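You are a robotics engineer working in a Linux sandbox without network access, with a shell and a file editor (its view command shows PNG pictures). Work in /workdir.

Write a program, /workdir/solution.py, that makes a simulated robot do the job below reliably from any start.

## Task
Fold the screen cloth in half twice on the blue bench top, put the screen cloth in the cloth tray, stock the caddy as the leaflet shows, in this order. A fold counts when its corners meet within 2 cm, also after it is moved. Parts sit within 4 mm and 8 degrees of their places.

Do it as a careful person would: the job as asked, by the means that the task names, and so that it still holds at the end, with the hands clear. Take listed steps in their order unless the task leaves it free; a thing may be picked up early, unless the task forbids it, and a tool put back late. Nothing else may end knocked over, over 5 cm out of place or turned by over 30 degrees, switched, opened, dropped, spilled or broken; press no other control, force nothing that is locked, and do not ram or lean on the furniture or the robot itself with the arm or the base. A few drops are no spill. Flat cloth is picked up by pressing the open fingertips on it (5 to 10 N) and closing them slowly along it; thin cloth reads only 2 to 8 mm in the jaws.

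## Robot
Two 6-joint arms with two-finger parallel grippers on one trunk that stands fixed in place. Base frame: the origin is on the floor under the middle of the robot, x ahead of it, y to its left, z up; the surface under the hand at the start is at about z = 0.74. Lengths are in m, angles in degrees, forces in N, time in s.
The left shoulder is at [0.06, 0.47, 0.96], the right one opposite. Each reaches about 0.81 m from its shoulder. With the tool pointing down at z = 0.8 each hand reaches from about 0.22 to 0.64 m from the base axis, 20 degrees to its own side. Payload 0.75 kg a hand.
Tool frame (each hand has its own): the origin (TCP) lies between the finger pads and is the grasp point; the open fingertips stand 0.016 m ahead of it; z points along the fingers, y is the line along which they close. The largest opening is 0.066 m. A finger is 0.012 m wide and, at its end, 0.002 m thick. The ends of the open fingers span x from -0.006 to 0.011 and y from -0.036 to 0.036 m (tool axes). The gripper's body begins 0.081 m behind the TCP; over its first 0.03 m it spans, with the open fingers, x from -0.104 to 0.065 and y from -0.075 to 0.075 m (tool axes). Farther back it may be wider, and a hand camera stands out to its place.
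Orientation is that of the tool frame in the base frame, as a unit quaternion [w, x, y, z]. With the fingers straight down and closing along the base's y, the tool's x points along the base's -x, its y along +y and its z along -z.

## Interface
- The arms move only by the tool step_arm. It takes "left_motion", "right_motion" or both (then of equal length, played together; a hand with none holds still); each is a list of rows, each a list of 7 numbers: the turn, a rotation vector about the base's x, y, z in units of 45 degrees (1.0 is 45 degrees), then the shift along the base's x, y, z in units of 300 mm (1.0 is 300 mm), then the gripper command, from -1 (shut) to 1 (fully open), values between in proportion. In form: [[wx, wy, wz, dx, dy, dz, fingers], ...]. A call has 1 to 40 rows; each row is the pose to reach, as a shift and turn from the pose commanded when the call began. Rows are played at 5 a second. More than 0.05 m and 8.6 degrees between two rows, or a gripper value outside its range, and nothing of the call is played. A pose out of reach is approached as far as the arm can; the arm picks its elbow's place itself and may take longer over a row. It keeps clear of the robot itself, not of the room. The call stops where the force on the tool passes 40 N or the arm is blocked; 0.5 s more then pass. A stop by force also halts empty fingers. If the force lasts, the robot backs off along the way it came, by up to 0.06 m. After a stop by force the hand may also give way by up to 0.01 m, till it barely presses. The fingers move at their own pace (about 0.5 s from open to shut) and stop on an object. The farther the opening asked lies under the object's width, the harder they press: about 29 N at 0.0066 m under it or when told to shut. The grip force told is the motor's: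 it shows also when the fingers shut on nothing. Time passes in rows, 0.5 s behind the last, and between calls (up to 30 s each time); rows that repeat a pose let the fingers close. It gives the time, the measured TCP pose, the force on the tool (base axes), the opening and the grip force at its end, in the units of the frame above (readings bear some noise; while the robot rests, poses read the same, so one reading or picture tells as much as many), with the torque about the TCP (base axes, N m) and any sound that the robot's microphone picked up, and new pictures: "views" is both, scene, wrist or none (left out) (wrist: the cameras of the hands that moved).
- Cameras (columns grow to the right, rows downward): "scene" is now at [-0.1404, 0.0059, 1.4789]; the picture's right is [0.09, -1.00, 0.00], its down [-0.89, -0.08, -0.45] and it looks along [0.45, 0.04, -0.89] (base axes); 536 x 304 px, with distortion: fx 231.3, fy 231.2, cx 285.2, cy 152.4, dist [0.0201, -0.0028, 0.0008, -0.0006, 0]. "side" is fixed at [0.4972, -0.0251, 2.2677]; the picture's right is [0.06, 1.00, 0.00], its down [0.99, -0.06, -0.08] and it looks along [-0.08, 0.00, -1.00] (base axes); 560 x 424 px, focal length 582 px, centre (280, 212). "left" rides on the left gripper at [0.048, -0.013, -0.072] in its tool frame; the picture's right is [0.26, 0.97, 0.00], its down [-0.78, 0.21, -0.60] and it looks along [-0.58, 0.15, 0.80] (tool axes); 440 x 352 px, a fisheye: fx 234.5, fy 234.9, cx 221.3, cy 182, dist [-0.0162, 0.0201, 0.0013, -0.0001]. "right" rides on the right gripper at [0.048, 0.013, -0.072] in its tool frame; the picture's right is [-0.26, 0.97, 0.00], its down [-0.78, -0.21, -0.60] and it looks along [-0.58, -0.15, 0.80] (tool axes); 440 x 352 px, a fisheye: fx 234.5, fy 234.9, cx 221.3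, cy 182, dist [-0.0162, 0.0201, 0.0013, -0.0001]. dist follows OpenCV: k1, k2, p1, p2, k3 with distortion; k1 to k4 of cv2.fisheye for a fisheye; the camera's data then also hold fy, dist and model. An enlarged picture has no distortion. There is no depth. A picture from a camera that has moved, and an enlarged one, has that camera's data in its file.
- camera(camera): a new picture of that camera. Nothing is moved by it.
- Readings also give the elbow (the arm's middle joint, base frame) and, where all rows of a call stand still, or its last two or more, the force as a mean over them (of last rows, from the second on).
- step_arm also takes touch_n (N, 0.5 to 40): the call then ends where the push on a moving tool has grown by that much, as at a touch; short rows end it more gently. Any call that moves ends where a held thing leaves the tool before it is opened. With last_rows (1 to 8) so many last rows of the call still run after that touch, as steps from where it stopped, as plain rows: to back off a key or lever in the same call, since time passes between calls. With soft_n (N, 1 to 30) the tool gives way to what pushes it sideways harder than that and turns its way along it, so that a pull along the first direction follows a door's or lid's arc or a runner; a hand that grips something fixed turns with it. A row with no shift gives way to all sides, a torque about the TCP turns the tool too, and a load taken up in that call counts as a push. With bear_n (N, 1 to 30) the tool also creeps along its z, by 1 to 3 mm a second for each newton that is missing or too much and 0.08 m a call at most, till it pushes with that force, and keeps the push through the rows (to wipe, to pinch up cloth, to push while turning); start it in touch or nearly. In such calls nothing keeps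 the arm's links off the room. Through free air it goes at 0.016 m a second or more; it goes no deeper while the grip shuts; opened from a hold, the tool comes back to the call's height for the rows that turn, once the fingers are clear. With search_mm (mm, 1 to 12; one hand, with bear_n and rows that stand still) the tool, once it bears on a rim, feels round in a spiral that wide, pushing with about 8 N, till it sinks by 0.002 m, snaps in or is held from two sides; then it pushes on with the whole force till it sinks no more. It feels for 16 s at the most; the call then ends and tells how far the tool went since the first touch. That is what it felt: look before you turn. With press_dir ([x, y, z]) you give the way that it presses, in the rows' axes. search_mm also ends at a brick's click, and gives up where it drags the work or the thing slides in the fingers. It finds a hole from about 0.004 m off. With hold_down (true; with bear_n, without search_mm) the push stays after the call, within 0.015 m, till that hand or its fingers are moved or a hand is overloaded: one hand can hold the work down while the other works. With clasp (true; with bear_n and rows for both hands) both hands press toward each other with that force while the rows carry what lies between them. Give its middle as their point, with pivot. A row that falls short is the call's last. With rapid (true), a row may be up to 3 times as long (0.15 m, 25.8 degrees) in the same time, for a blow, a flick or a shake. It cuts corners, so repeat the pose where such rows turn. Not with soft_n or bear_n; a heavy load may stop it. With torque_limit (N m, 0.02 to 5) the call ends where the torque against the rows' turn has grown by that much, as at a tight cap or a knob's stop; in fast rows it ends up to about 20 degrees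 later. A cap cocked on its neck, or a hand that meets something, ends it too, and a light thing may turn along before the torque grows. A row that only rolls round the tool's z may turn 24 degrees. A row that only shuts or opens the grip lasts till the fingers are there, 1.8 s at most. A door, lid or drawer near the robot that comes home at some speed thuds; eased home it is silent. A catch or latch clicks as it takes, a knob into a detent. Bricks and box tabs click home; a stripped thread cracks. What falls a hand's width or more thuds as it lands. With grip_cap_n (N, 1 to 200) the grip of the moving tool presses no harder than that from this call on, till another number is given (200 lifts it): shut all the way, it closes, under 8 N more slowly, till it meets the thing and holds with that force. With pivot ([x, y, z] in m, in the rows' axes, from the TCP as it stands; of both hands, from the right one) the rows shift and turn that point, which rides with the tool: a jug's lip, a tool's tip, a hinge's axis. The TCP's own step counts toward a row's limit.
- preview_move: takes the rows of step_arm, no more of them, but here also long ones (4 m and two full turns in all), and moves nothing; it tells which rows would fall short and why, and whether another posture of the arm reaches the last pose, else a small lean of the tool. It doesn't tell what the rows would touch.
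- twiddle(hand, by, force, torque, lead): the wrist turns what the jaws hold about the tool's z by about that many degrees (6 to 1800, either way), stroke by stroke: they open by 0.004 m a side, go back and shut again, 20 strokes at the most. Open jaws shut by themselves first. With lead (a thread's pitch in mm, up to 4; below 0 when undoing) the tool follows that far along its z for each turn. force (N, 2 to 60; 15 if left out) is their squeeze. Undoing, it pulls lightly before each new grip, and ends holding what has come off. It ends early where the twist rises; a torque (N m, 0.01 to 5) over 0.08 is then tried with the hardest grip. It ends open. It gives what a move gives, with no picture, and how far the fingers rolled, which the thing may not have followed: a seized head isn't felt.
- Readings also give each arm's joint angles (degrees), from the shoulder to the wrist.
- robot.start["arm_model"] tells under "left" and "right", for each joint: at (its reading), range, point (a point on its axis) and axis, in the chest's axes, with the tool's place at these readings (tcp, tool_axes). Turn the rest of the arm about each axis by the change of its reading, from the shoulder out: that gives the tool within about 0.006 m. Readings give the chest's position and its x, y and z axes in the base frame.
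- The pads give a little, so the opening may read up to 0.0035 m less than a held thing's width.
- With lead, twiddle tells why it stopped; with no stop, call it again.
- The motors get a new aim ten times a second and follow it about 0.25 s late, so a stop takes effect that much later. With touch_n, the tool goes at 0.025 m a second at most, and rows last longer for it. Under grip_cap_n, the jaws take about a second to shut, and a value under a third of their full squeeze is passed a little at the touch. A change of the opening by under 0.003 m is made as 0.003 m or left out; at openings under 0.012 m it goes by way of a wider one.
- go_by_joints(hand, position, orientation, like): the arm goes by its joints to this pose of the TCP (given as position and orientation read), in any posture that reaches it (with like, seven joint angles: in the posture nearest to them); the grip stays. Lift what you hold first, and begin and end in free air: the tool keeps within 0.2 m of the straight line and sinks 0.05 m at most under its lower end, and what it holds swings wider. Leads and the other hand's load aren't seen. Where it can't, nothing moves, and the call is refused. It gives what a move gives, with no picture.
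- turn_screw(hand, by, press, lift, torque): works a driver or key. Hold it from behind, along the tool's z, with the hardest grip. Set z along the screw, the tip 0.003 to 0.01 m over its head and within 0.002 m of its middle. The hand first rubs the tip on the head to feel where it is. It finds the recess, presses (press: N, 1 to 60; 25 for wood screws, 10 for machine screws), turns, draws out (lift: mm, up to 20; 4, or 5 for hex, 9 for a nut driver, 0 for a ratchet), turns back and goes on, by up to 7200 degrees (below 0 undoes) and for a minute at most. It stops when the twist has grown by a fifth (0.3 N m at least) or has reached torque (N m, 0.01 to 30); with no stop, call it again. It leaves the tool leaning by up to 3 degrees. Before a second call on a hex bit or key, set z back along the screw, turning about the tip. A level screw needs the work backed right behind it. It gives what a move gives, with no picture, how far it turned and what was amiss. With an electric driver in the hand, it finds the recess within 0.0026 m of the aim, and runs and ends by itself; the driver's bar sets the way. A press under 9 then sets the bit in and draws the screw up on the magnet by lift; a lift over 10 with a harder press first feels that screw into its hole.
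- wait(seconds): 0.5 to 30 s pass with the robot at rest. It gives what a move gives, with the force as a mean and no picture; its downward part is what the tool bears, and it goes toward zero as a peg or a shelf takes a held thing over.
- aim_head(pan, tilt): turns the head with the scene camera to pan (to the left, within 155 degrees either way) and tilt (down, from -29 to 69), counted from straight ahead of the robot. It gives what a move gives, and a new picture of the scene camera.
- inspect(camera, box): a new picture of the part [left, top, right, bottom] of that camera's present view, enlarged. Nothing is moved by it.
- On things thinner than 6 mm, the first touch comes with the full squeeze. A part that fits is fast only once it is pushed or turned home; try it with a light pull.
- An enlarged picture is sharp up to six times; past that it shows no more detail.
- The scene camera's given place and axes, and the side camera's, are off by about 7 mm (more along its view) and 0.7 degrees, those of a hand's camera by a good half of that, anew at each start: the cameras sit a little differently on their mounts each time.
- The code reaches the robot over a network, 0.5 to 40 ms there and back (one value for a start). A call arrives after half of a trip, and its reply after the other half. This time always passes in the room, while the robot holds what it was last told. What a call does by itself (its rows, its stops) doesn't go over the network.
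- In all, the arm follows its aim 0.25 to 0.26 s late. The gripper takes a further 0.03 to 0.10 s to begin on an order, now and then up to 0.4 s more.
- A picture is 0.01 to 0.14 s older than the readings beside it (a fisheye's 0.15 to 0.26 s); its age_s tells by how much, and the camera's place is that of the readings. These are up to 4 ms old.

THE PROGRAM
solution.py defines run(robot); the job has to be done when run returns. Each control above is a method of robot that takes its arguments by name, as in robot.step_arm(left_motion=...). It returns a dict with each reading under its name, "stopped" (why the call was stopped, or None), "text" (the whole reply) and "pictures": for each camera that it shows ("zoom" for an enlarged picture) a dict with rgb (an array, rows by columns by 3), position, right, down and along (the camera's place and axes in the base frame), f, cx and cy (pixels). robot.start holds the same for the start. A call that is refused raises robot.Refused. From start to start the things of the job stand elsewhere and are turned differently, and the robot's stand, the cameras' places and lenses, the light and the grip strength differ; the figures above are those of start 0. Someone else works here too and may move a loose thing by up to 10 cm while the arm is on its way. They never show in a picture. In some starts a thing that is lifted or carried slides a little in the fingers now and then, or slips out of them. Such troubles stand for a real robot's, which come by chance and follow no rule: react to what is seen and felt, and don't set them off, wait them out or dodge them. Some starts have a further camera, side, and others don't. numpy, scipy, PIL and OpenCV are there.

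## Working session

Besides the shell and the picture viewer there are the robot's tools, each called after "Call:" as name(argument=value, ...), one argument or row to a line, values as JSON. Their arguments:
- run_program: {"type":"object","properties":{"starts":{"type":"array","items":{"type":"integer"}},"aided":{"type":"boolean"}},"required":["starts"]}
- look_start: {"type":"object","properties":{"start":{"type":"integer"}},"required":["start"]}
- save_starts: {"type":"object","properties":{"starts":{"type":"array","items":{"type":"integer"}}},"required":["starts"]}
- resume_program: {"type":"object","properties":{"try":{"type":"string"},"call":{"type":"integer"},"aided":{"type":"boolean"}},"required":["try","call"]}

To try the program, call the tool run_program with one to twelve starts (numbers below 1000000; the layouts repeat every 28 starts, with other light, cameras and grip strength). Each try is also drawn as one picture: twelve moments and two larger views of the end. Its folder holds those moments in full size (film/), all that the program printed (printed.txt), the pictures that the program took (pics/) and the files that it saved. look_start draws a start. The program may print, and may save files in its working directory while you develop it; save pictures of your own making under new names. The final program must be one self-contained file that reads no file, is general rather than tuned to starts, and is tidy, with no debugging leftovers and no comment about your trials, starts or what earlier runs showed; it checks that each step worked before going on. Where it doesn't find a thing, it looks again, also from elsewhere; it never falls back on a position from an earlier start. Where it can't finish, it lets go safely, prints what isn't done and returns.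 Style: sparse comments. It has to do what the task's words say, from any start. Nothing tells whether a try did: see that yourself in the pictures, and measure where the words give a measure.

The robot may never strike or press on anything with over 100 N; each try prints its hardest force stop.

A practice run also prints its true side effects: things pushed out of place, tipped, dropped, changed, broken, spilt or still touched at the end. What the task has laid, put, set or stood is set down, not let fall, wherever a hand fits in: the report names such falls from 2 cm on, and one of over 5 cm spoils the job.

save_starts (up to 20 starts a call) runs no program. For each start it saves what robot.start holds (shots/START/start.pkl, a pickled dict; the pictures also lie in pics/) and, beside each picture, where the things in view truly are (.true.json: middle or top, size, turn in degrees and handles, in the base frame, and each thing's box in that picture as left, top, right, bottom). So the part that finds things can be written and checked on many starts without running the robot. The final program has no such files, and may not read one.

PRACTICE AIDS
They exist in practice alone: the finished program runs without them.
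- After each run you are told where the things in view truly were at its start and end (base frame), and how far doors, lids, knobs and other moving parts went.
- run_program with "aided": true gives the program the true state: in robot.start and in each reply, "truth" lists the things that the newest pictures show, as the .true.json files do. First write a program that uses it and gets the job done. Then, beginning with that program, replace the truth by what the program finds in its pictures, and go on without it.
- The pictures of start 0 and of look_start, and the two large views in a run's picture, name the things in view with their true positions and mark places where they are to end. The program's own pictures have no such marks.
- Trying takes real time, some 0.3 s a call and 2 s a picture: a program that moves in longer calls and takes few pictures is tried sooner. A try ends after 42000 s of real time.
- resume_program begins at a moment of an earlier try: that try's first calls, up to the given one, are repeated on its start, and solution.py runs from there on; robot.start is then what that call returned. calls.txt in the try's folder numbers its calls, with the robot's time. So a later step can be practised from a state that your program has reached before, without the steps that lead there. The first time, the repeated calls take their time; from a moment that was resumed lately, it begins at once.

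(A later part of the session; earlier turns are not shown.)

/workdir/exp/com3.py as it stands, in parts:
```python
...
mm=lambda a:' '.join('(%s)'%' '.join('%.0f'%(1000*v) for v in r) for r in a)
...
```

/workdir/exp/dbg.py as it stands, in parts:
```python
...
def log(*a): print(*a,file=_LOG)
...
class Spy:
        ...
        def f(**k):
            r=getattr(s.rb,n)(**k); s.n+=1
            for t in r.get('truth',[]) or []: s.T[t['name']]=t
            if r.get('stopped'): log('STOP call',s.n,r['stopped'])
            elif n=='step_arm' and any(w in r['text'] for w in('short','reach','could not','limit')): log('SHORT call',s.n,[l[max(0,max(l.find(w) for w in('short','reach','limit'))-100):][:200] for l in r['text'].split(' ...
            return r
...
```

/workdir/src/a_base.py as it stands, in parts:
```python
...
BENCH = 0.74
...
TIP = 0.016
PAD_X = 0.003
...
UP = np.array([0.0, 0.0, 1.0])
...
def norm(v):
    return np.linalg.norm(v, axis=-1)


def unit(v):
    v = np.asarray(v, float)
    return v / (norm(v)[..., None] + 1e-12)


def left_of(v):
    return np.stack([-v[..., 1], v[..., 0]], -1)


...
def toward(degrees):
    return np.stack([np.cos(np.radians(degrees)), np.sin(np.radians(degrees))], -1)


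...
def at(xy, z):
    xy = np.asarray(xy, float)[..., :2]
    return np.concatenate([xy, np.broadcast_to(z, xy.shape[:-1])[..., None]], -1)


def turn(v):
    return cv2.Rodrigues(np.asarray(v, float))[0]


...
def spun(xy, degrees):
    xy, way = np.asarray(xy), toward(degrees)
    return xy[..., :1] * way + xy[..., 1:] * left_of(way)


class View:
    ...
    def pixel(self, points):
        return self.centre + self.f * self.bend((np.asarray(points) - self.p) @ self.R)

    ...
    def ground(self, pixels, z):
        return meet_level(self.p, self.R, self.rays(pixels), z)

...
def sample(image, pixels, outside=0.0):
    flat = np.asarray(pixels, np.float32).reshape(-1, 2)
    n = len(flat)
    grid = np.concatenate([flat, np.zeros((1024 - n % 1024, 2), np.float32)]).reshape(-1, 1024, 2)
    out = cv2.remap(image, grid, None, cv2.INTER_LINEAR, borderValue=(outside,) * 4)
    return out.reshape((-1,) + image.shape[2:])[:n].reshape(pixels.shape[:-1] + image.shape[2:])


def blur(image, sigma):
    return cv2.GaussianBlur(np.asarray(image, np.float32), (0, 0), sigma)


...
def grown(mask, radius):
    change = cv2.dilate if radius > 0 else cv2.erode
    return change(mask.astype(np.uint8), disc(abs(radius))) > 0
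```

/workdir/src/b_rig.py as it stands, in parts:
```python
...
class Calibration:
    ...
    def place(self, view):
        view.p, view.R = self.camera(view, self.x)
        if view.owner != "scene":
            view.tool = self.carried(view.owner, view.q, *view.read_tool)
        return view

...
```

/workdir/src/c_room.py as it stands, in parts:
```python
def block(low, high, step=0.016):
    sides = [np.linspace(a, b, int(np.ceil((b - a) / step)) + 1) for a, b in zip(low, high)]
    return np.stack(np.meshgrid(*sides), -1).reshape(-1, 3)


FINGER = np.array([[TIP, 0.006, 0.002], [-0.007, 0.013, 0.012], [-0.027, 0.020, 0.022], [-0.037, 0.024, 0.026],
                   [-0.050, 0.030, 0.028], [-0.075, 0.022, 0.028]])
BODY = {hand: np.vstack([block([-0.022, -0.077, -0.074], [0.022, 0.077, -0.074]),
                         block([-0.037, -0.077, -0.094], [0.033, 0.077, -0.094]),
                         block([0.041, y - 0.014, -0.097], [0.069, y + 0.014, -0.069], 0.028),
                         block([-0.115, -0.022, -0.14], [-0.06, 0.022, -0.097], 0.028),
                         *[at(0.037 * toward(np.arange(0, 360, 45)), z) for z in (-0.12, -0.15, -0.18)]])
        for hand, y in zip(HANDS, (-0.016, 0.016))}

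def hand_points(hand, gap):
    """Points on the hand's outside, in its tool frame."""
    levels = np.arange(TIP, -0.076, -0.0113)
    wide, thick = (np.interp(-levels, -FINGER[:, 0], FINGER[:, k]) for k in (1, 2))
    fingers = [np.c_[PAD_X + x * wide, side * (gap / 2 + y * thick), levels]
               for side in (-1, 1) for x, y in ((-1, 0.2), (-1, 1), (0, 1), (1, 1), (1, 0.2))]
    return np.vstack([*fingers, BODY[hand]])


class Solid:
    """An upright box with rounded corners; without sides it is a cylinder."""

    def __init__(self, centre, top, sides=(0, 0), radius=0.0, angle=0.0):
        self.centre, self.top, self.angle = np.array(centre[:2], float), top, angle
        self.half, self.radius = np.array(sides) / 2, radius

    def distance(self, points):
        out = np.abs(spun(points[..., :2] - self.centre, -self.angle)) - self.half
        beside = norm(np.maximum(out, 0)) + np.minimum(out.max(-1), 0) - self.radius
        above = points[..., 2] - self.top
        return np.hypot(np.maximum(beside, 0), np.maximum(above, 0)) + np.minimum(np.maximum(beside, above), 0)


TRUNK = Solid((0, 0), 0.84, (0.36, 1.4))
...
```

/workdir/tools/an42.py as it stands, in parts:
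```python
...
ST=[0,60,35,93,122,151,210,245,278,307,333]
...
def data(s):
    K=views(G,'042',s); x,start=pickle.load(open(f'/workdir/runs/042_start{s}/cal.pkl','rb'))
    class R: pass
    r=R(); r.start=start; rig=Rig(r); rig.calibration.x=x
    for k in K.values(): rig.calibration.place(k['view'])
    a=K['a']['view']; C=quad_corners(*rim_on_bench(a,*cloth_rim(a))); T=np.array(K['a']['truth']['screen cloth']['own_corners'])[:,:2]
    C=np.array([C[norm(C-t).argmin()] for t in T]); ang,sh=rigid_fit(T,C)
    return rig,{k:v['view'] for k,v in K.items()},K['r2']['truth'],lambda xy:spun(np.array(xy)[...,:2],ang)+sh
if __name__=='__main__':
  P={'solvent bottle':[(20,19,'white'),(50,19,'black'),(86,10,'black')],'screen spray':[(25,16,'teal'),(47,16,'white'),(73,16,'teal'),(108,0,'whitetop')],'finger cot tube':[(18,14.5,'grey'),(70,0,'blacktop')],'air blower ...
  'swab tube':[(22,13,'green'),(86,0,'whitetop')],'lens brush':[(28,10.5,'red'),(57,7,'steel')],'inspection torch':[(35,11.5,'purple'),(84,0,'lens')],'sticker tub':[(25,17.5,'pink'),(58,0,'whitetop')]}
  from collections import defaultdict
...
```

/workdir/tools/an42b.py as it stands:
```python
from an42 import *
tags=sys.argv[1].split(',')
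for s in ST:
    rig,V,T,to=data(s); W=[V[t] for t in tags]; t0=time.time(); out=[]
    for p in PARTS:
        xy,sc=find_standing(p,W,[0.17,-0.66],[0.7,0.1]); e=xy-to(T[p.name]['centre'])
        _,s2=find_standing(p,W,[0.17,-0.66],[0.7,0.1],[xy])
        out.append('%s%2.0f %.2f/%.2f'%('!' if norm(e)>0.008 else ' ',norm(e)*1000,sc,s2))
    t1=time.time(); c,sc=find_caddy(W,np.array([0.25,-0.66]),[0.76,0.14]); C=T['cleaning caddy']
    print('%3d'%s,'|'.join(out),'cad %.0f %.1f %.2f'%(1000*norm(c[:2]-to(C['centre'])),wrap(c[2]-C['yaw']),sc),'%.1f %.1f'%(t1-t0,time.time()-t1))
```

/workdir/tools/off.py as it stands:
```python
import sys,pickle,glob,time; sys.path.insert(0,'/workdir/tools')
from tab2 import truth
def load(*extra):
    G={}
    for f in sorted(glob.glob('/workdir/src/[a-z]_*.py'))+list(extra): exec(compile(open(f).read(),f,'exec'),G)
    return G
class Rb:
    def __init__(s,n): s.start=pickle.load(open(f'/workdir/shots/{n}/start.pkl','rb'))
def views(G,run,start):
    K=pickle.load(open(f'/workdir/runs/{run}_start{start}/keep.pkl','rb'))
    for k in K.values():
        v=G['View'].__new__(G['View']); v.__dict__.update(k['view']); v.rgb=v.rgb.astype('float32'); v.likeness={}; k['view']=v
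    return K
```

View /workdir/v/m.png

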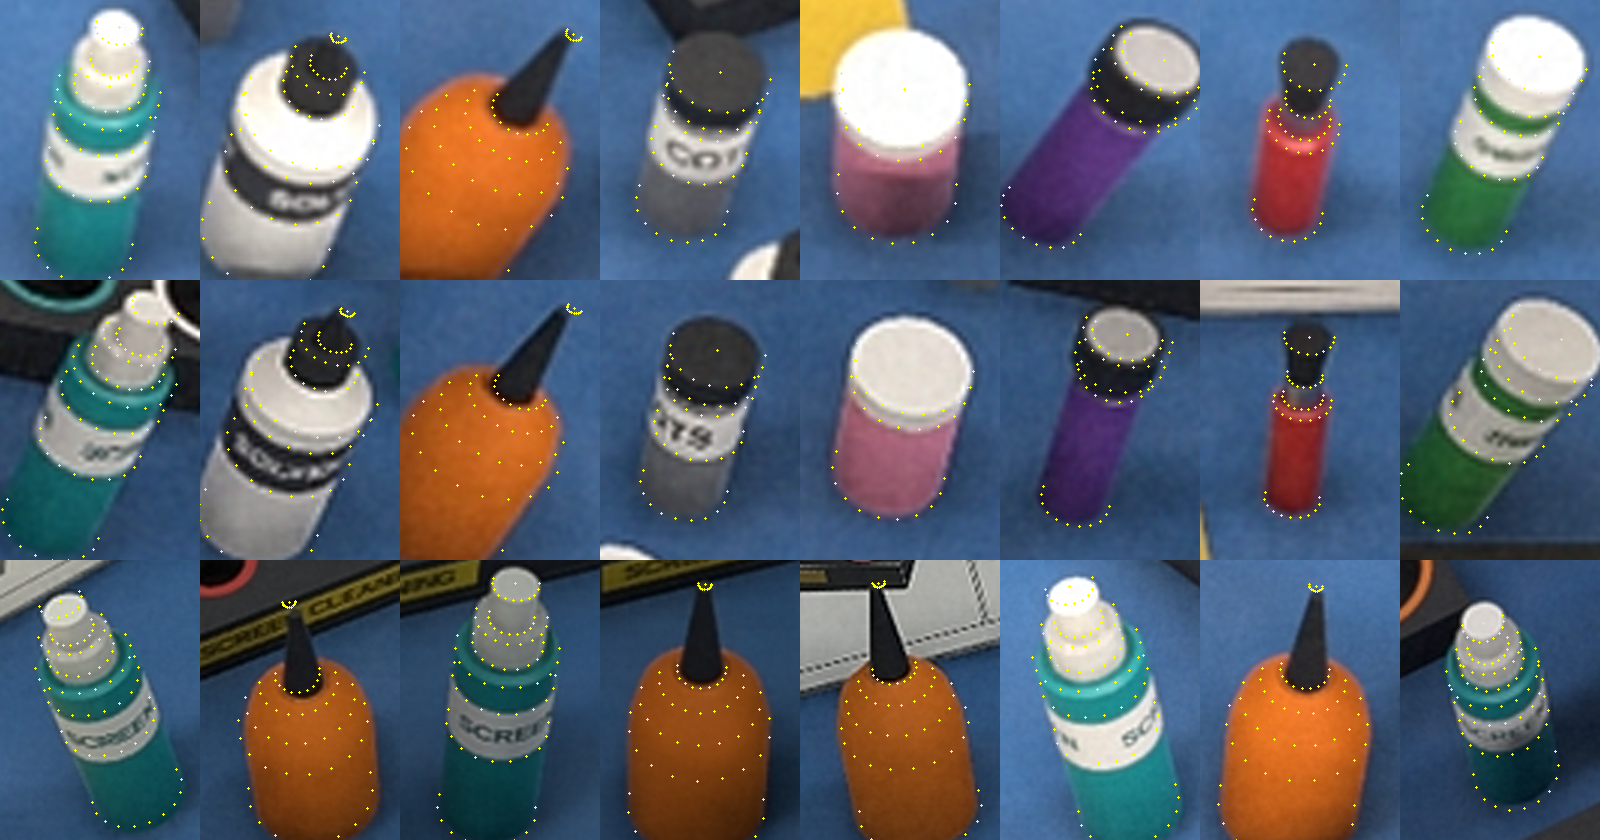

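```bash
cd /workdir; python3 - <<'EOF'
s=open('src/c_room.py').read()
old=s[s.index('def hand_points'):s.index('class Solid')]
new='''def finger_points(side, gap):
    levels = np.arange(TIP, -0.076, -0.0113)
    wide, thick = (np.interp(-levels, -FINGER[:, 0], FINGER[:, k]) for k in (1, 2))
    return np.vstack([np.c_[PAD_X + x * wide, side * (gap / 2 + y * thick), levels]
                      for x, y in ((-1, 0.2), (-1, 1), (0, 1), (1, 1), (1, 0.2))])


def hand_points(hand, gap):
    """Points on the hand's outside, in its tool frame."""
    return np.vstack([finger_points(-1, gap), finger_points(1, gap), BODY[hand]])


'''
s=s.replace(old,new); open('src/c_room.py','w').write(s)
EOF
cat > src/c_things.py <<'EOF'


# Log red over green, log blue over green, log brightness over the bench's; then their spreads.
SHADES = {"bench": (-0.43, 0.34, -0.1, 0.11, 0.1, 0.45), "black": (0.0, 0.03, -0.9, 0.08, 0.08, 0.33),
          "grey": (-0.04, 0.06, -0.35, 0.08, 0.08, 0.45), "white": (-0.02, 0.0, 0.25, 0.08, 0.07, 0.42),
          "teal": (-1.05, 0.05, -0.2, 0.3, 0.1, 0.6), "green": (-0.76, -0.42, -0.4, 0.2, 0.2, 0.6),
          "orange": (0.6, -0.85, 0.1, 0.13, 0.25, 0.6), "pink": (0.38, 0.18, 0.1, 0.13, 0.09, 0.55),
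          "purple": (0.32, 0.7, -0.2, 0.17, 0.17, 0.6), "red": (0.95, 0.1, -0.1, 0.25, 0.14, 0.6)}
CADDY_TOP = BENCH + 0.0288
RING = 0.0045


def unhidden(view):
    """The pixels that neither the robot's plate nor the fingers cover."""
    grid = np.stack(np.meshgrid(*[np.arange(4, n + 4, 8) for n in view.size]), -1)
    behind = view.ground(grid, TRUNK.top)[..., 0] if view.p[2] > TRUNK.top else np.ones(grid.shape[:2])
    mask = (cv2.resize(behind, None, fx=8, fy=8)[:view.size[1], :view.size[0]] > TRUNK.half[0] + 0.005).astype(np.uint8)
    if view.owner != "scene":
        p, R = view.tool
        for side in (-1, 1):
            points = finger_points(side, view.gap)
            for level in np.arange(TIP, -0.04, -0.0113):
                pixels = view.pixel(p + points[np.abs(points[:, 2] - level + 0.006) < 0.008] @ R.T)
                cv2.fillConvexPoly(mask, cv2.convexHull(np.clip(pixels, -4000, 4000).astype(np.int32)), 0)
    return grown(mask, -2).astype(np.float32)


def likeness(view, shade):
    """How well each pixel shows a shade, from 0 to 1; "any" tells which pixels count."""
    if not view.likeness:
        r, g, b = np.moveaxis(np.log(blur(view.rgb, 0.6) + 12), -1, 0)
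        seen = np.stack([r - g, b - g, np.maximum(np.maximum(r, g), b)], -1)
        bench = (np.abs(seen[..., :2] - SHADES["bench"][:2]) < 0.13).all(-1)
        seen[..., 2] -= np.median(seen[bench, 2]) if bench.mean() > 0.03 else np.log(135)
        view.likeness["any"] = unhidden(view)
        for name, s in SHADES.items():
            far = (((seen - s[:3]) / s[3:]) ** 2).sum(-1)
            view.likeness[name] = np.exp(-far ** 1.5 / 6).astype(np.float32) * view.likeness["any"]
    return view.likeness[shade]


def facing(eye, axis):
    """Axes of a round thing: toward the eye, sideways, along it."""
    side = unit(np.cross(axis, eye))
    return np.stack([np.cross(side, axis), side, np.broadcast_to(axis, side.shape)], -2)


class Part:
    """A round thing: its hole in the caddy, where it is held, and its outline as height, radius, shade; all in mm."""

    def __init__(self, name, hole, hold, *outline):
        self.name, self.hole, self.hold, self.shade = name, np.array(hole) / 1000, hold / 1000, outline[0][2]
        self.levels, self.radii = np.array([point[:2] for point in outline]).T / 1000
        self.shades = [point[2] for point in outline]
        self.height, self.radius = self.levels[-1], self.radii[0]
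        self.ring = self.radius + 0.0015 + RING / 2
        self.bands = []
        for k in range(1, len(outline)):
            if k == 1 or self.shades[k] != self.shades[k - 1]:
                self.bands.append((self.shades[k], []))
            (r0, r1), (z0, z1) = self.radii[k - 1:k + 1], self.levels[k - 1:k + 1]
            count = int(np.hypot(r1 - r0, z1 - z0) / 0.014) + 1
            for share in (np.arange(count) + 0.5) / count:
                r, z = r0 + (r1 - r0) * share, z0 + (z1 - z0) * share
                for c, s in toward(np.array([-52, 0, 52] + [130, -130] * int(r1 == 0))):
                    self.bands[-1][1].append((r * c, r * s, z, (z1 - z0) * c * r / count, (r0 - r1) * r / count))
        for side in (-1, 1):
            self.bands.append(("bench", [(0, side * (self.width(z) / 2 + 0.005), z, 1e-4, 5e-5) for z in np.linspace(0.1, 0.9, 4) * self.height]))
        self.bands.append(("bench", [(self.radius + 0.006, 0, 0, 1e-4, 1e-4), (-self.radii[-2] - 0.006, 0, self.height, 1e-4, 1e-4)]))

    def width(self, z):
        return 2 * np.interp(z, self.levels, self.radii)

    def evidence(self, views, feet, axis=UP):
        """How well the pictures bear out that the part is there, from 0 to 1; every band has to fit."""
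        eyes = [unit(view.p - feet - axis * self.height / 2) for view in views]
        frames = [facing(eye, axis) for eye in eyes]
        total = weights = 0
        for shade, marks in self.bands:
            marks, fit, seen, area = np.array(marks), 0, 0, 1e-9
            for view, eye, frame in zip(views, eyes, frames):
                pixels = view.pixel(feet[..., None, :] + marks[:, :3] @ frame)
                shown = np.maximum((frame[..., ::2, :] * eye[..., None, :]).sum(-1) @ marks[:, 3:].T, 0)
                fit = fit + (sample(likeness(view, shade), pixels) * shown).sum(-1)
                seen = seen + (sample(likeness(view, "any"), pixels) * shown).sum(-1)
                area = area + shown.sum(-1)
            least = 0.25 if shade == "bench" else 0.04
            total = total + np.sqrt(area) * np.log(least + (1 - least) * (fit + 0.02 * area) / (seen + 0.1 * area))
            weights = weights + np.sqrt(area)
        return np.exp(total / weights)

    def edges(self, eye, foot, axis):
        """Points of the part's visible edges, from the foot in its facing axes; the way out of them; their shades."""
        ahead, _, above = facing(eye - foot, axis) @ (eye - foot)
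        found = []
        for k in range(1, len(self.levels)):
            (r0, r1), (z0, z1), shade = self.radii[k - 1:k + 1], self.levels[k - 1:k + 1], self.shades[k]
            if z1 - z0 > 0.005:
                for z in np.arange(z0 + 0.002, z1, 0.004):
                    r = self.width(z) / 2
                    c = (r + (r1 - r0) / (z1 - z0) * (above - z)) / ahead
                    for s in np.array([-1, 1]) * np.sqrt(1 - c * c) if abs(c) < 0.8 else ():
                        found.append((shade, [r * c, r * s, z], [c, s, 0]))
            if k == 1 or shade != self.shades[k - 1]:
                for c, s in toward(np.linspace(-60, 60, 21 if k == 1 else 9)):
                    if c * ahead > r0 + 0.004:
                        found.append((shade, [r0 * c, r0 * s, z0], [0, 0, -1] if z1 > z0 else [c, s, 0]))
            if r1 == 0 and r0 > 0.005:
                found += [(shade, [r0 * c, r0 * s, z0], [c, s, 0]) for c, s in toward(np.linspace(100, 260, 13))]
        shades, points, outs = map(np.array, zip(*found))
        return points, outs, shades

    def solids(self, xy):
        """The standing part as a stack of cylinders."""
        steps = [k for k in range(len(self.levels) - 1) if self.radii[k] > self.radii[k + 1:].max() + 0.0015]
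        return [Solid(xy, BENCH + (self.levels[k] + self.levels[k + 1]) / 2, radius=self.radii[k:].max()) for k in steps]


# In the leaflet's order.
PARTS = [
    Part("screen spray", (-28.9, 31), 66, (0, 16, "teal"), (43, 16, "teal"), (66, 16, "white"), (78.5, 16, "teal"),
         (81.5, 11, "teal"), (93, 11, "white"), (93, 7, "white"), (108, 7, "white"), (108, 0, "white")),
    Part("solvent bottle", (-88.2, 31), 58, (0, 19, "white"), (38.5, 19, "white"), (61, 19, "black"), (69, 19, "white"),
         (80, 10, "white"), (92.5, 10, "black"), (92.5, 5, "black"), (106, 2, "black"), (106, 0, "black")),
    Part("air blower", (86.65, 31), 46, (0, 22, "orange"), (42, 22, "orange"), (55, 18.5, "orange"), (64, 13, "orange"),
         (69, 7.5, "orange"), (108, 2, "black"), (108, 0, "black")),
    Part("finger cot tube", (25.4, 31), 58, (0, 14.5, "grey"), (32, 14.5, "grey"), (54.6, 14.5, "white"), (60, 14.5, "grey"),
         (70, 15, "black"), (70, 0, "black")),
    Part("sticker tub", (86.65, -34.5), 50, (0, 17.5, "pink"), (49.4, 17.5, "pink"), (58, 18, "white"), (58, 0, "white")),
    Part("inspection torch", (25.4, -34.5), 78, (0, 11.5, "purple"), (64.5, 11.5, "purple"), (72, 14, "purple"), (84, 14, "black"),
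         (84, 11, "black"), (84, 0, "white")),
    Part("lens brush", (-28.9, -34.5), 47, (0, 10.5, "red"), (49.6, 10.5, "red"), (52, 7.5, "red"), (62, 6.5, "grey"),
         (80, 9, "black"), (80, 0, "black")),
    Part("swab tube", (-88.2, -34.5), 72, (0, 13, "green"), (41, 13, "green"), (64, 13, "white"), (74, 13, "green"),
         (86, 13.5, "white"), (86, 0, "white"))]


def climb(score, start, steps, rounds=3):
    """The best place near a start, by grids that get finer."""
    grid = np.stack(np.meshgrid(*[np.arange(-2, 3)] * len(steps)), -1).reshape(-1, len(steps))
    for k in range(rounds):
        places = start + grid * steps / 2 ** k
        scores = score(places)
        start = places[scores.argmax()]
    return start, scores.max()


def find_standing(part, views, low, high, taken=()):
    """The likeliest place of a standing part between two corners, and how sure that is."""
    def score(xy):
        return part.evidence(views, at(xy, BENCH)) * np.all([norm(xy - other) > 0.022 for other in taken], axis=0)
    places = block([*low, 0], [*high, 0], 0.007)[:, :2]
    best = places[np.argsort(-score(places))[:3]]
    return max((climb(score, xy, [0.003] * 2) for xy in best), key=lambda found: found[1])


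def fit_edges(view, place, outs, shades, spread, reaches):
    """Moves a model, place(change), till its edges lie on the picture's; gives the change and which edges do."""
    change, tones = np.zeros(len(spread)), np.log(blur(view.rgb, 0.8) + 30)
    for reach in reaches:
        points = place(change)
        pixels, scale = view.pixel(points), view.f[0] / norm(points - view.p).mean()
        normals = left_of(unit(view.pixel(points + 0.001 * np.cross(outs[0], outs[1])) - pixels))
        normals *= np.sign((normals * (view.pixel(points + 0.001 * outs[0]) - pixels)).sum(1))[:, None]
        steps, half = np.arange(-reach * scale - 0.5, reach * scale + 0.6, 0.25), max(1.5, 0.0008 * scale)
        line = pixels[:, None] + normals[:, None] * steps[:, None]

        def drop(image, by):
            return sample(image, line - by * normals[:, None]) - sample(image, line + by * normals[:, None])
        fits = sum(drop(likeness(view, shade), half) * (shades == shade)[:, None] for shade in set(shades))
        response = np.sqrt(np.maximum(fits, 0)) * norm(drop(tones, 0.7)) * (sample(likeness(view, "any"), line + half * normals[:, None]) > 0.9)
        best = response.argmax(1)
        good = (fits[np.arange(len(best)), best] > 0.15) & (response.max(1) > 0.03) & (best > 0) & (best < len(steps) - 1)
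        found, noise = line[np.arange(len(best)), best], max(0.4, 0.15 * reach * scale)

        def miss(x):
            d = ((view.pixel(place(x * spread)) - found) * normals).sum(1)[good] / noise
            return np.r_[0.5 * np.sign(d) * np.sqrt(np.log1p(d * d)), x]
        change = least_squares(miss, change / spread, method="lm").x * spread
    return change, good & (np.abs(((view.pixel(place(change)) - found) * normals).sum(1)) < 2 * noise)


def plan_view(image, view, low, high, z, step):
    """A picture redrawn on a level, rows along x and columns along y."""
    xy = np.stack(np.meshgrid(*[np.arange(a, b, step) for a, b in zip(low, high)], indexing="ij"), -1)
    return sample(image, view.pixel(at(xy, z))), xy


def find_caddy(views, low, high, step=0.002):
    """The caddy's middle and angle by its coloured rings, and how sure that is."""
    offsets = np.arange(-17, 18) * step
    distance, rings = np.hypot(*np.meshgrid(offsets, offsets)), []
    for part in PARTS:
        plans, xy = zip(*[plan_view(likeness(view, part.shade), view, low, high, CADDY_TOP, step) for view in views])
        on, off = np.abs(distance - part.ring) < 0.002, np.abs(np.abs(distance - part.ring) - 0.006) < 0.002
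        rings.append(blur(np.maximum(cv2.filter2D(np.mean(plans, axis=0), -1, on / on.sum() - off / off.sum()), 0), 0.8))

    def score(places):
        return np.mean([sample(ring, ((places[:, :2] + spun(part.hole, places[:, 2]) - low) / step)[:, ::-1])
                        for part, ring in zip(PARTS, rings)], axis=0)
    angles = np.arange(0, 360, 1.5)
    places = np.vstack([np.c_[xy[0].reshape(-1, 2)[ring.argmax()] - spun(part.hole, angles), angles] for part, ring in zip(PARTS, rings)])
    return climb(score, places[score(places).argmax()], [0.002, 0.002, 1.0], 4)
EOF
cd tools; python3 an42b.py p0; python3 an42b.py p0,r0
```

```text
  0   2 0.83/0.46|  3 0.81/0.50|! 8 0.72/0.49|  1 0.79/0.64|  2 0.86/0.48|  4 0.76/0.38|  8 0.64/0.37|  1 0.89/0.43 cad 1 0.8 0.28 0.6 0.1
 60   2 0.81/0.39|  2 0.58/0.56|  1 0.62/0.53|  1 0.78/0.59|  1 0.81/0.53|  3 0.70/0.44|  8 0.65/0.40|  0 0.80/0.40 cad 0 1.1 0.30 0.6 0.1
 35   1 0.79/0.42|  3 0.70/0.61|  3 0.64/0.48|  1 0.78/0.61|  1 0.71/0.51|  4 0.73/0.38|  3 0.64/0.51|  4 0.46/0.41 cad 2 0.4 0.29 0.6 0.1
 93   3 0.88/0.41|  5 0.66/0.49|  2 0.67/0.54|  3 0.75/0.63|  3 0.88/0.42|  2 0.73/0.45|  4 0.57/0.39|  3 0.85/0.45 cad 2 0.8 0.23 0.6 0.1
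122   1 0.82/0.43|  1 0.79/0.47|!10 0.69/0.54|  2 0.81/0.60|  2 0.70/0.39|  4 0.76/0.38|! 8 0.66/0.35|  1 0.79/0.43 cad 1 0.4 0.27 0.6 0.1
151   1 0.70/0.40|  1 0.78/0.45|!11 0.68/0.46|  2 0.74/0.64|  2 0.86/0.49|  5 0.75/0.37|!10 0.63/0.37|  1 0.74/0.38 cad 0 -0.2 0.33 0.7 0.1
210   2 0.81/0.42|  2 0.71/0.48|  4 0.71/0.51|  1 0.74/0.58|  4 0.90/0.59|  6 0.78/0.40|!10 0.66/0.37|  6 0.43/0.40 cad 1 0.6 0.31 0.6 0.1
245   2 0.83/0.40|  3 0.77/0.46|!13 0.57/0.46|  1 0.74/0.54|  3 0.72/0.39|  4 0.75/0.39|! 9 0.64/0.39|  3 0.77/0.40 cad 2 -0.2 0.25 0.7 0.1
278   1 0.75/0.37|  2 0.84/0.48|  3 0.71/0.55|  1 0.85/0.62|  1 0.86/0.44|  2 0.71/0.37|  2 0.66/0.44|  3 0.75/0.39 cad 2 -1.0 0.21 0.6 0.1
307   4 0.77/0.41|  3 0.79/0.47|  3 0.66/0.57|  2 0.79/0.62|  6 0.69/0.43|  4 0.79/0.37|  4 0.67/0.38|  1 0.78/0.44 cad 1 -0.2 0.28 0.7 0.1
333   2 0.82/0.42|  2 0.72/0.48|!10 0.72/0.50|  1 0.83/0.58|  1 0.84/0.47|  1 0.78/0.36|  4 0.69/0.47|  0 0.81/0.43 cad 0 0.6 0.27 0.6 0.1
  0   2 0.80/0.44|  2 0.79/0.44|! 8 0.69/0.48|  1 0.78/0.59|  1 0.79/0.43|  1 0.70/0.36|  7 0.61/0.37|  1 0.84/0.41 cad 2 0.6 0.23 1.5 0.2
 60   2 0.76/0.39|  3 0.64/0.45|  1 0.61/0.51|  2 0.73/0.52|  1 0.70/0.38|  1 0.61/0.34|  1 0.57/0.38|  0 0.71/0.42 cad 1 0.9 0.22 1.3 0.1
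 35   1 0.75/0.32|  2 0.64/0.49|  3 0.63/0.43|  1 0.77/0.57|  1 0.69/0.42|  4 0.56/0.37|  4 0.64/0.38|  0 0.45/0.38 cad 1 0.2 0.22 1.3 0.1
 93   3 0.83/0.36|  4 0.66/0.45|  3 0.61/0.45|  3 0.73/0.59|  3 0.83/0.43|  2 0.69/0.44|  4 0.54/0.37|  3 0.69/0.38 cad 1 0.6 0.20 1.4 0.1
122   1 0.77/0.41|  1 0.76/0.45|  3 0.64/0.49|  2 0.77/0.57|  1 0.65/0.40|  4 0.72/0.37|  2 0.60/0.39|  1 0.76/0.40 cad 0 0.6 0.22 1.4 0.1
151   3 0.65/0.39|  2 0.73/0.46|  5 0.60/0.44|  3 0.70/0.64|  2 0.82/0.49|  6 0.72/0.34|  3 0.57/0.37|  1 0.71/0.35 cad 0 -0.2 0.17 1.4 0.1
210   2 0.73/0.38|  2 0.68/0.46|!11 0.66/0.47|  2 0.71/0.52|  3 0.87/0.53|  1 0.72/0.35|  2 0.54/0.38|  2 0.51/0.38 cad 1 0.5 0.20 1.3 0.1
245   1 0.77/0.38|  3 0.73/0.42|  4 0.53/0.39|  2 0.71/0.54|  3 0.66/0.40|  4 0.69/0.35|  4 0.58/0.36|  3 0.68/0.38 cad 1 -0.2 0.14 1.3 0.1
278   1 0.71/0.34|  1 0.78/0.46|  1 0.64/0.53|  2 0.79/0.62|  1 0.81/0.43|  2 0.68/0.34|  2 0.63/0.42|  3 0.66/0.34 cad 1 -0.5 0.17 1.3 0.1
307   3 0.61/0.35|  3 0.70/0.39|  3 0.64/0.55|  2 0.71/0.51|  7 0.50/0.34|  4 0.70/0.31|  4 0.60/0.35|  1 0.64/0.34 cad 1 -0.2 0.19 1.5 0.1
333   1 0.75/0.40|  2 0.67/0.46|  3 0.66/0.50|  1 0.78/0.50|  2 0.79/0.48|  1 0.74/0.37|  3 0.66/0.39|  0 0.75/0.38 cad 1 0.8 0.22 1.5 0.1
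```

```bash
cd /workdir; python3 - <<'EOF'
s=open('src/c_things.py').read()
s=s.replace('''        """Points of the part's visible edges, from the foot in its facing axes; the way out of them; their shades."""
        ahead, _, above = facing(eye - foot, axis) @ (eye - foot)
''','''        """The visible edges: points from the foot, ways out of the shade and along the edge, and the shades."""
        frame = facing(eye - foot, axis)
        ahead, _, above = frame @ (eye - foot)
''')
s=s.replace("found.append((shade, [r * c, r * s, z], [c, s, 0]))","found.append((shade, [r * c, r * s, z], [c, s, 0], [(r1 - r0) * c, (r1 - r0) * s, z1 - z0]))")
s=s.replace("[0, 0, -1] if z1 > z0 else [c, s, 0]))","[0, 0, -1] if z1 > z0 else [c, s, 0], [-s, c, 0]))")
s=s.replace("[r0 * c, r0 * s, z0], [c, s, 0]) for c, s in","[r0 * c, r0 * s, z0], [c, s, 0], [-s, c, 0]) for c, s in")
s=s.replace('''        shades, points, outs = map(np.array, zip(*found))
        return points, outs, shades
''','''        shades, *vectors = map(np.array, zip(*found))
        return *(v @ frame for v in vectors), shades
''')
s=s.replace("def fit_edges(view, place, outs, shades, spread, reaches):","def fit_edges(view, place, outs, alongs, shades, spread, reaches):")
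s=s.replace("0.001 * np.cross(outs[0], outs[1])","0.001 * unit(alongs)").replace("0.001 * outs[0]","0.001 * outs")
s=s.replace('(52, 7.5, "red"), (62, 6.5, "grey"),','(52, 7.5, "red"), (62, 6.5, "any"),')
s=s.replace("        for shade, marks in self.bands:\n            marks, fit","        for shade, marks in self.bands:\n            marks, fit")
s=s.replace("block([*low, 0], [*high, 0], 0.007)[:, :2]\n    best = places[np.argsort(-score(places))[:3]]","block([*low, 0], [*high, 0], 0.005)[:, :2]\n    best = places[np.argsort(-score(places))[:5]]")
s=s.replace('''def plan_view(''','''def fit_part(part, view, foot, axis, ways, turns, reaches):
    """The part's foot and axis by its edges, and the share of them found; it may shift along ways and turn about its hold."""
    points, outs, alongs, shades = part.edges(view.p, foot, axis)
    ways, turns, hold = np.reshape(ways, (-1, 3)), np.reshape(turns, (-1, 3)), axis * part.hold

    def place(change, points=points):
        return foot + hold + change[:len(ways)] @ ways + (points - hold) @ turn(change[len(ways):] @ turns).T
    change, found = fit_edges(view, place, len(ways) + len(turns), outs, alongs, shades, reaches)
    foot, top = place(change, np.array([[0, 0, 0], axis]))
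    return foot, top - foot, found.mean()


def fit_caddy(view, caddy, reaches):
    """The middles of the holes by the edges of their rings, and the share of each ring found."""
    holes = at(caddy[:2] + spun([part.hole for part in PARTS], caddy[2]), CADDY_TOP)
    ways, middle = at(toward(np.arange(0, 360, 15)), 0), holes.mean(0)
    rows = [(hole + way * (part.ring + side * RING / 2), side * way, np.cross(UP, way), part.shade)
            for hole, part in zip(holes, PARTS) for way in ways for side in (-1, 1)]
    points, outs, alongs, shades = map(np.array, zip(*rows))

    def place(change, points=points):
        return middle + change[:3] * [0.006, 0.006, 0.003] + (points - middle) @ turn(change[3:] * np.radians([0.8, 0.8, 3])).T
    change, found = fit_edges(view, place, 6, outs, alongs, shades, reaches)
    return place(change, holes), found.reshape(len(PARTS), -1).mean(1)


def plan_view(''')
s=s.replace("def fit_edges(view, place, outs, alongs, shades, spread, reaches):","def fit_edges(view, place, freedoms, outs, alongs, shades, reaches):")
s=s.replace("np.zeros(len(spread)), np.log","np.zeros(freedoms), np.log").replace("place(x * spread)","place(x)").replace('least_squares(miss, change / spread, method="lm").x * spread','least_squares(miss, change, method="lm").x')
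s=s.replace('"""Moves a model, place(change), till its edges lie on the picture\'s; gives the change and which edges do."""','"""Moves a model, place(change), till its edges lie on the picture\'s; a change of 1 is a likely one."""')
open('src/c_things.py','w').write(s)
EOF
cat > tools/an42b.py <<'EOF'
from an42 import *
tags=sys.argv[1].split(',')
for s in ST:
    rig,V,T,to=data(s); W=[V[t] for t in tags]; t0=time.time(); out=[]
    for p in PARTS:
        xy,sc=find_standing(p,W,[0.17,-0.66],[0.7,0.1]); e=xy-to(T[p.name]['centre'])
        f,a,sh=fit_part(p,W[0],at(xy,BENCH),UP,0.005*np.eye(3)[:2],[],(0.007,0.003)); e2=f[:2]-to(T[p.name]['centre'])
        out.append('%s%2.0f %.2f %2.0f %.1f'%('!' if norm(e)>0.008 else ' ',norm(e)*1000,sc,norm(e2)*1000,sh))
    t1=time.time(); c,sc=find_caddy(W,np.array([0.25,-0.66]),[0.76,0.14]); C=T['cleaning caddy']
    H,sh=fit_caddy(V['cad'],c,(0.004,0.002)); H2,sh2=fit_caddy(V['r0'],c,(0.004,0.002))
    print('%3d'%s,'|'.join(out),'%.1f'%(t1-t0),(sh*9.9).astype(int),(sh2*9.9).astype(int),((H2-H).mean(0)*1000).round(1))
EOF
cd tools; python3 an42b.py p0
```

```text
  0   2 0.83  2 0.8|  3 0.81  3 0.7|! 8 0.72  4 0.7|  1 0.79  1 0.5|  2 0.86  1 0.7|  5 0.76  1 0.6|  1 0.81  2 0.6|  1 0.89  2 0.7 0.7 [9 9 7 4 9 9 9 9] [3 4 0 3 4 4 4 2] [1.5 0.9 5.9]
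 60   2 0.81  2 0.8|!298 0.56 295 0.1|  1 0.62  3 0.7|  1 0.78  1 0.5|  1 0.81  1 0.4|  3 0.70  1 0.6|  1 0.82  2 0.6|  0 0.80  1 0.7 0.7 [9 9 8 4 9 9 9 9] [5 0 0 1 6 5 4 0] [4.  1.4 3.9]
 35   1 0.78  1 0.8|  2 0.70  1 0.6|  3 0.64  3 0.6|  1 0.78  1 0.6|  1 0.71  1 0.7|  4 0.73  1 0.4|  2 0.77  4 0.4|  2 0.46  2 0.2 0.7 [9 9 8 4 9 9 9 9] [4 6 1 2 1 3 5 2] [-1.1  1.4  5.1]
 93   3 0.88  3 0.8|  5 0.66  2 0.6|  2 0.67  4 0.8|  3 0.75  3 0.5|  3 0.88  2 0.9|  6 0.76  3 0.8|  4 0.74  4 0.5|  3 0.85  4 0.8 0.7 [9 9 4 4 9 9 9 9] [4 4 1 2 1 4 4 2] [-0.2  0.   4.9]
122   1 0.82  1 0.8|  2 0.79  1 0.6|!10 0.69  3 0.5|  2 0.81  1 0.8|  2 0.70  2 0.8|  4 0.76  1 0.7|  2 0.82  3 0.7|  1 0.79  1 0.6 0.8 [9 9 9 4 8 9 7 8] [4 4 0 2 5 3 4 0] [1.7 0.9 5.5]
151   2 0.70  2 0.6|  1 0.78  1 0.8|!11 0.68  8 0.2|  2 0.74  1 0.6|  2 0.86  1 0.9|  5 0.75  1 0.7|  3 0.76  1 0.2|  1 0.74  1 0.6 0.8 [9 9 9 4 9 9 9 9] [0 0 0 0 2 0 0 0] [-1.3 -2.   5.6]
210   2 0.81  2 0.7|  3 0.71  2 0.8|  4 0.71  4 0.6|  2 0.75  1 0.5|  4 0.90  3 0.9|  6 0.78  2 0.7|  2 0.82  1 0.2|  6 0.43  1 0.2 0.9 [9 9 7 4 9 9 9 9] [2 0 0 2 5 4 0 0] [-1.9 -0.6  4.6]
245   2 0.83  2 0.8|  3 0.77  2 0.8|!13 0.57 17 0.2|  1 0.74  1 0.5|  3 0.72  2 0.5|  4 0.75  2 0.7|  3 0.78  3 0.6|  3 0.77  3 0.6 0.7 [9 9 9 4 9 9 9 9] [0 0 0 0 3 0 0 0] [-10.5   1.8   6.9]
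278   1 0.75  2 0.8|  2 0.84  2 0.8|  4 0.71  3 0.6|  1 0.85  1 0.7|  1 0.85  1 0.9|  4 0.72  2 0.8|  1 0.73  3 0.7|  3 0.75  2 0.6 0.7 [9 9 9 5 9 9 9 9] [1 4 0 2 3 0 3 0] [-4.4  5.   6.5]
307   4 0.77  3 0.5|  3 0.79  3 0.8|  3 0.66  4 0.6|  2 0.79  2 0.6|  6 0.69  2 0.3|  4 0.79  2 0.8|  2 0.80  3 0.6|  1 0.78  2 0.7 0.7 [9 9 8 4 9 9 9 9] [0 1 2 1 4 1 3 0] [-2.7  2.5  5.3]
333   2 0.82  1 0.8|  2 0.72  1 0.7|!10 0.72  4 0.4|  1 0.83  1 0.7|  1 0.84  1 0.8|  1 0.78  1 0.8|  2 0.80  2 0.5|  1 0.81  0 0.7 0.7 [9 9 8 4 9 9 9 9] [7 7 0 2 3 3 5 1] [-0.5  0.2  5.2]
```

```bash
cd /workdir; python3 - <<'EOF'
s=open('src/c_things.py').read()
s=s.replace("side * (self.width(z) / 2 + 0.005), z","side * (self.radius + 0.005), z")
s=s.replace('''[(self.radius + 0.006, 0, 0, 1e-4, 1e-4), (-self.radii[-2] - 0.006, 0, self.height, 1e-4, 1e-4)]''','''[(self.radius + 0.006, 0, 0, 1e-4, 1e-4), (-max(self.radii[-2], 0.01) - 0.006, 0, self.height, 1e-4, 1e-4)]''')
open('src/c_things.py','w').write(s)
EOF
cat > tools/an42d.py <<'EOF'
from an42 import *
for s in ST:
    rig,V,T,to=data(s); c,sc=find_caddy([V['cad']],np.array([0.25,-0.66]),[0.76,0.14]); out=[]
    for t in('cad','r0','r1','r2'):
        H,sh=fit_caddy(V[t],c,(0.006,0.004,0.002)); out.append('%s %s'%(((H.mean(0)-at(c[:2]+spun(np.mean([p.hole for p in PARTS],0),c[2]),CADDY_TOP))*1000).round(),'%.2f'%sh.mean()))
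    p=PARTS[2]; xy,sc=find_standing(p,[V['p0']],[0.17,-0.66],[0.7,0.1])
    print(s,*out,(xy-to(T[p.name]['centre']))*1000,'%.2f'%sc,(rig.calibration.x[:3]*1000).round())
EOF
cd tools; python3 an42d.py
```

```text
0 [ 5. -2. -6.] 0.90 [ 6. -1.  0.] 0.36 [7. 4. 1.] 0.30 [ 5. -1.  0.] 0.22 [2.98 0.03] 0.77 [ 2.  3. -6.]
60 [ 4. -1. -5.] 0.91 [7. 0. 0.] 0.32 [9. 0. 2.] 0.24 [ 6. -1. -2.] 0.35 [ 0.89 -1.49] 0.69 [ 3.  3. -7.]
35 [ 4. -3. -6.] 0.91 [ 4. -2. -1.] 0.36 [2. 1. 0.] 0.42 [ 1. -4.  0.] 0.23 [ 2.64 -0.39] 0.67 [ 2.  8. 18.]
93 [ 6. -4. -7.] 0.88 [ 6. -4. -2.] 0.34 [ 4. -3. -1.] 0.35 [ 4. -4.  0.] 0.27 [1.29 1.65] 0.70 [-3. -2. -5.]
122 [ 6. -2. -6.] 0.86 [ 7. -1. -0.] 0.32 [ 7. -1. -1.] 0.28 [ 5. -1.  0.] 0.13 [ 5.6  -2.65] 0.71 [8. 3. 4.]
151 [ 4. -0. -6.] 0.92 [ 3. -3. -0.] 0.03 [ 5. -2. -2.] 0.11 [ 1. -1. -5.] 0.59 [ 6.38 -3.08] 0.71 [-6.  1. -7.]
210 [ 4. -1. -4.] 0.90 [ 2. -2.  0.] 0.18 [ 3. -1.  0.] 0.22 [ 3. -3. -2.] 0.26 [ 3.32 -1.31] 0.76 [2. 2. 5.]
245 [ 7. -1. -8.] 0.93 [ 2. -3.  0.] 0.06 [ 1. -0. -1.] 0.19 [ 3. -1. -5.] 0.52 [10.22 -2.82] 0.59 [ 1. -0.  5.]
278 [ 6. -3. -6.] 0.95 [1. 0. 1.] 0.23 [2. 3. 0.] 0.25 [ 1. -1.  0.] 0.14 [1.06 0.89] 0.75 [ 2.  3. 15.]
307 [ 6. -2. -6.] 0.92 [ 5. -1. -3.] 0.23 [ 5.  0. -0.] 0.25 [ 1. -3. -2.] 0.19 [ 2.05 -1.35] 0.71 [-2. -1. -4.]
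333 [ 4. -1. -5.] 0.92 [ 3. -1.  0.] 0.38 [5. 1. 1.] 0.36 [ 4. -3. -1.] 0.23 [ 1.44 -4.57] 0.76 [ 0. -4. -4.]
```

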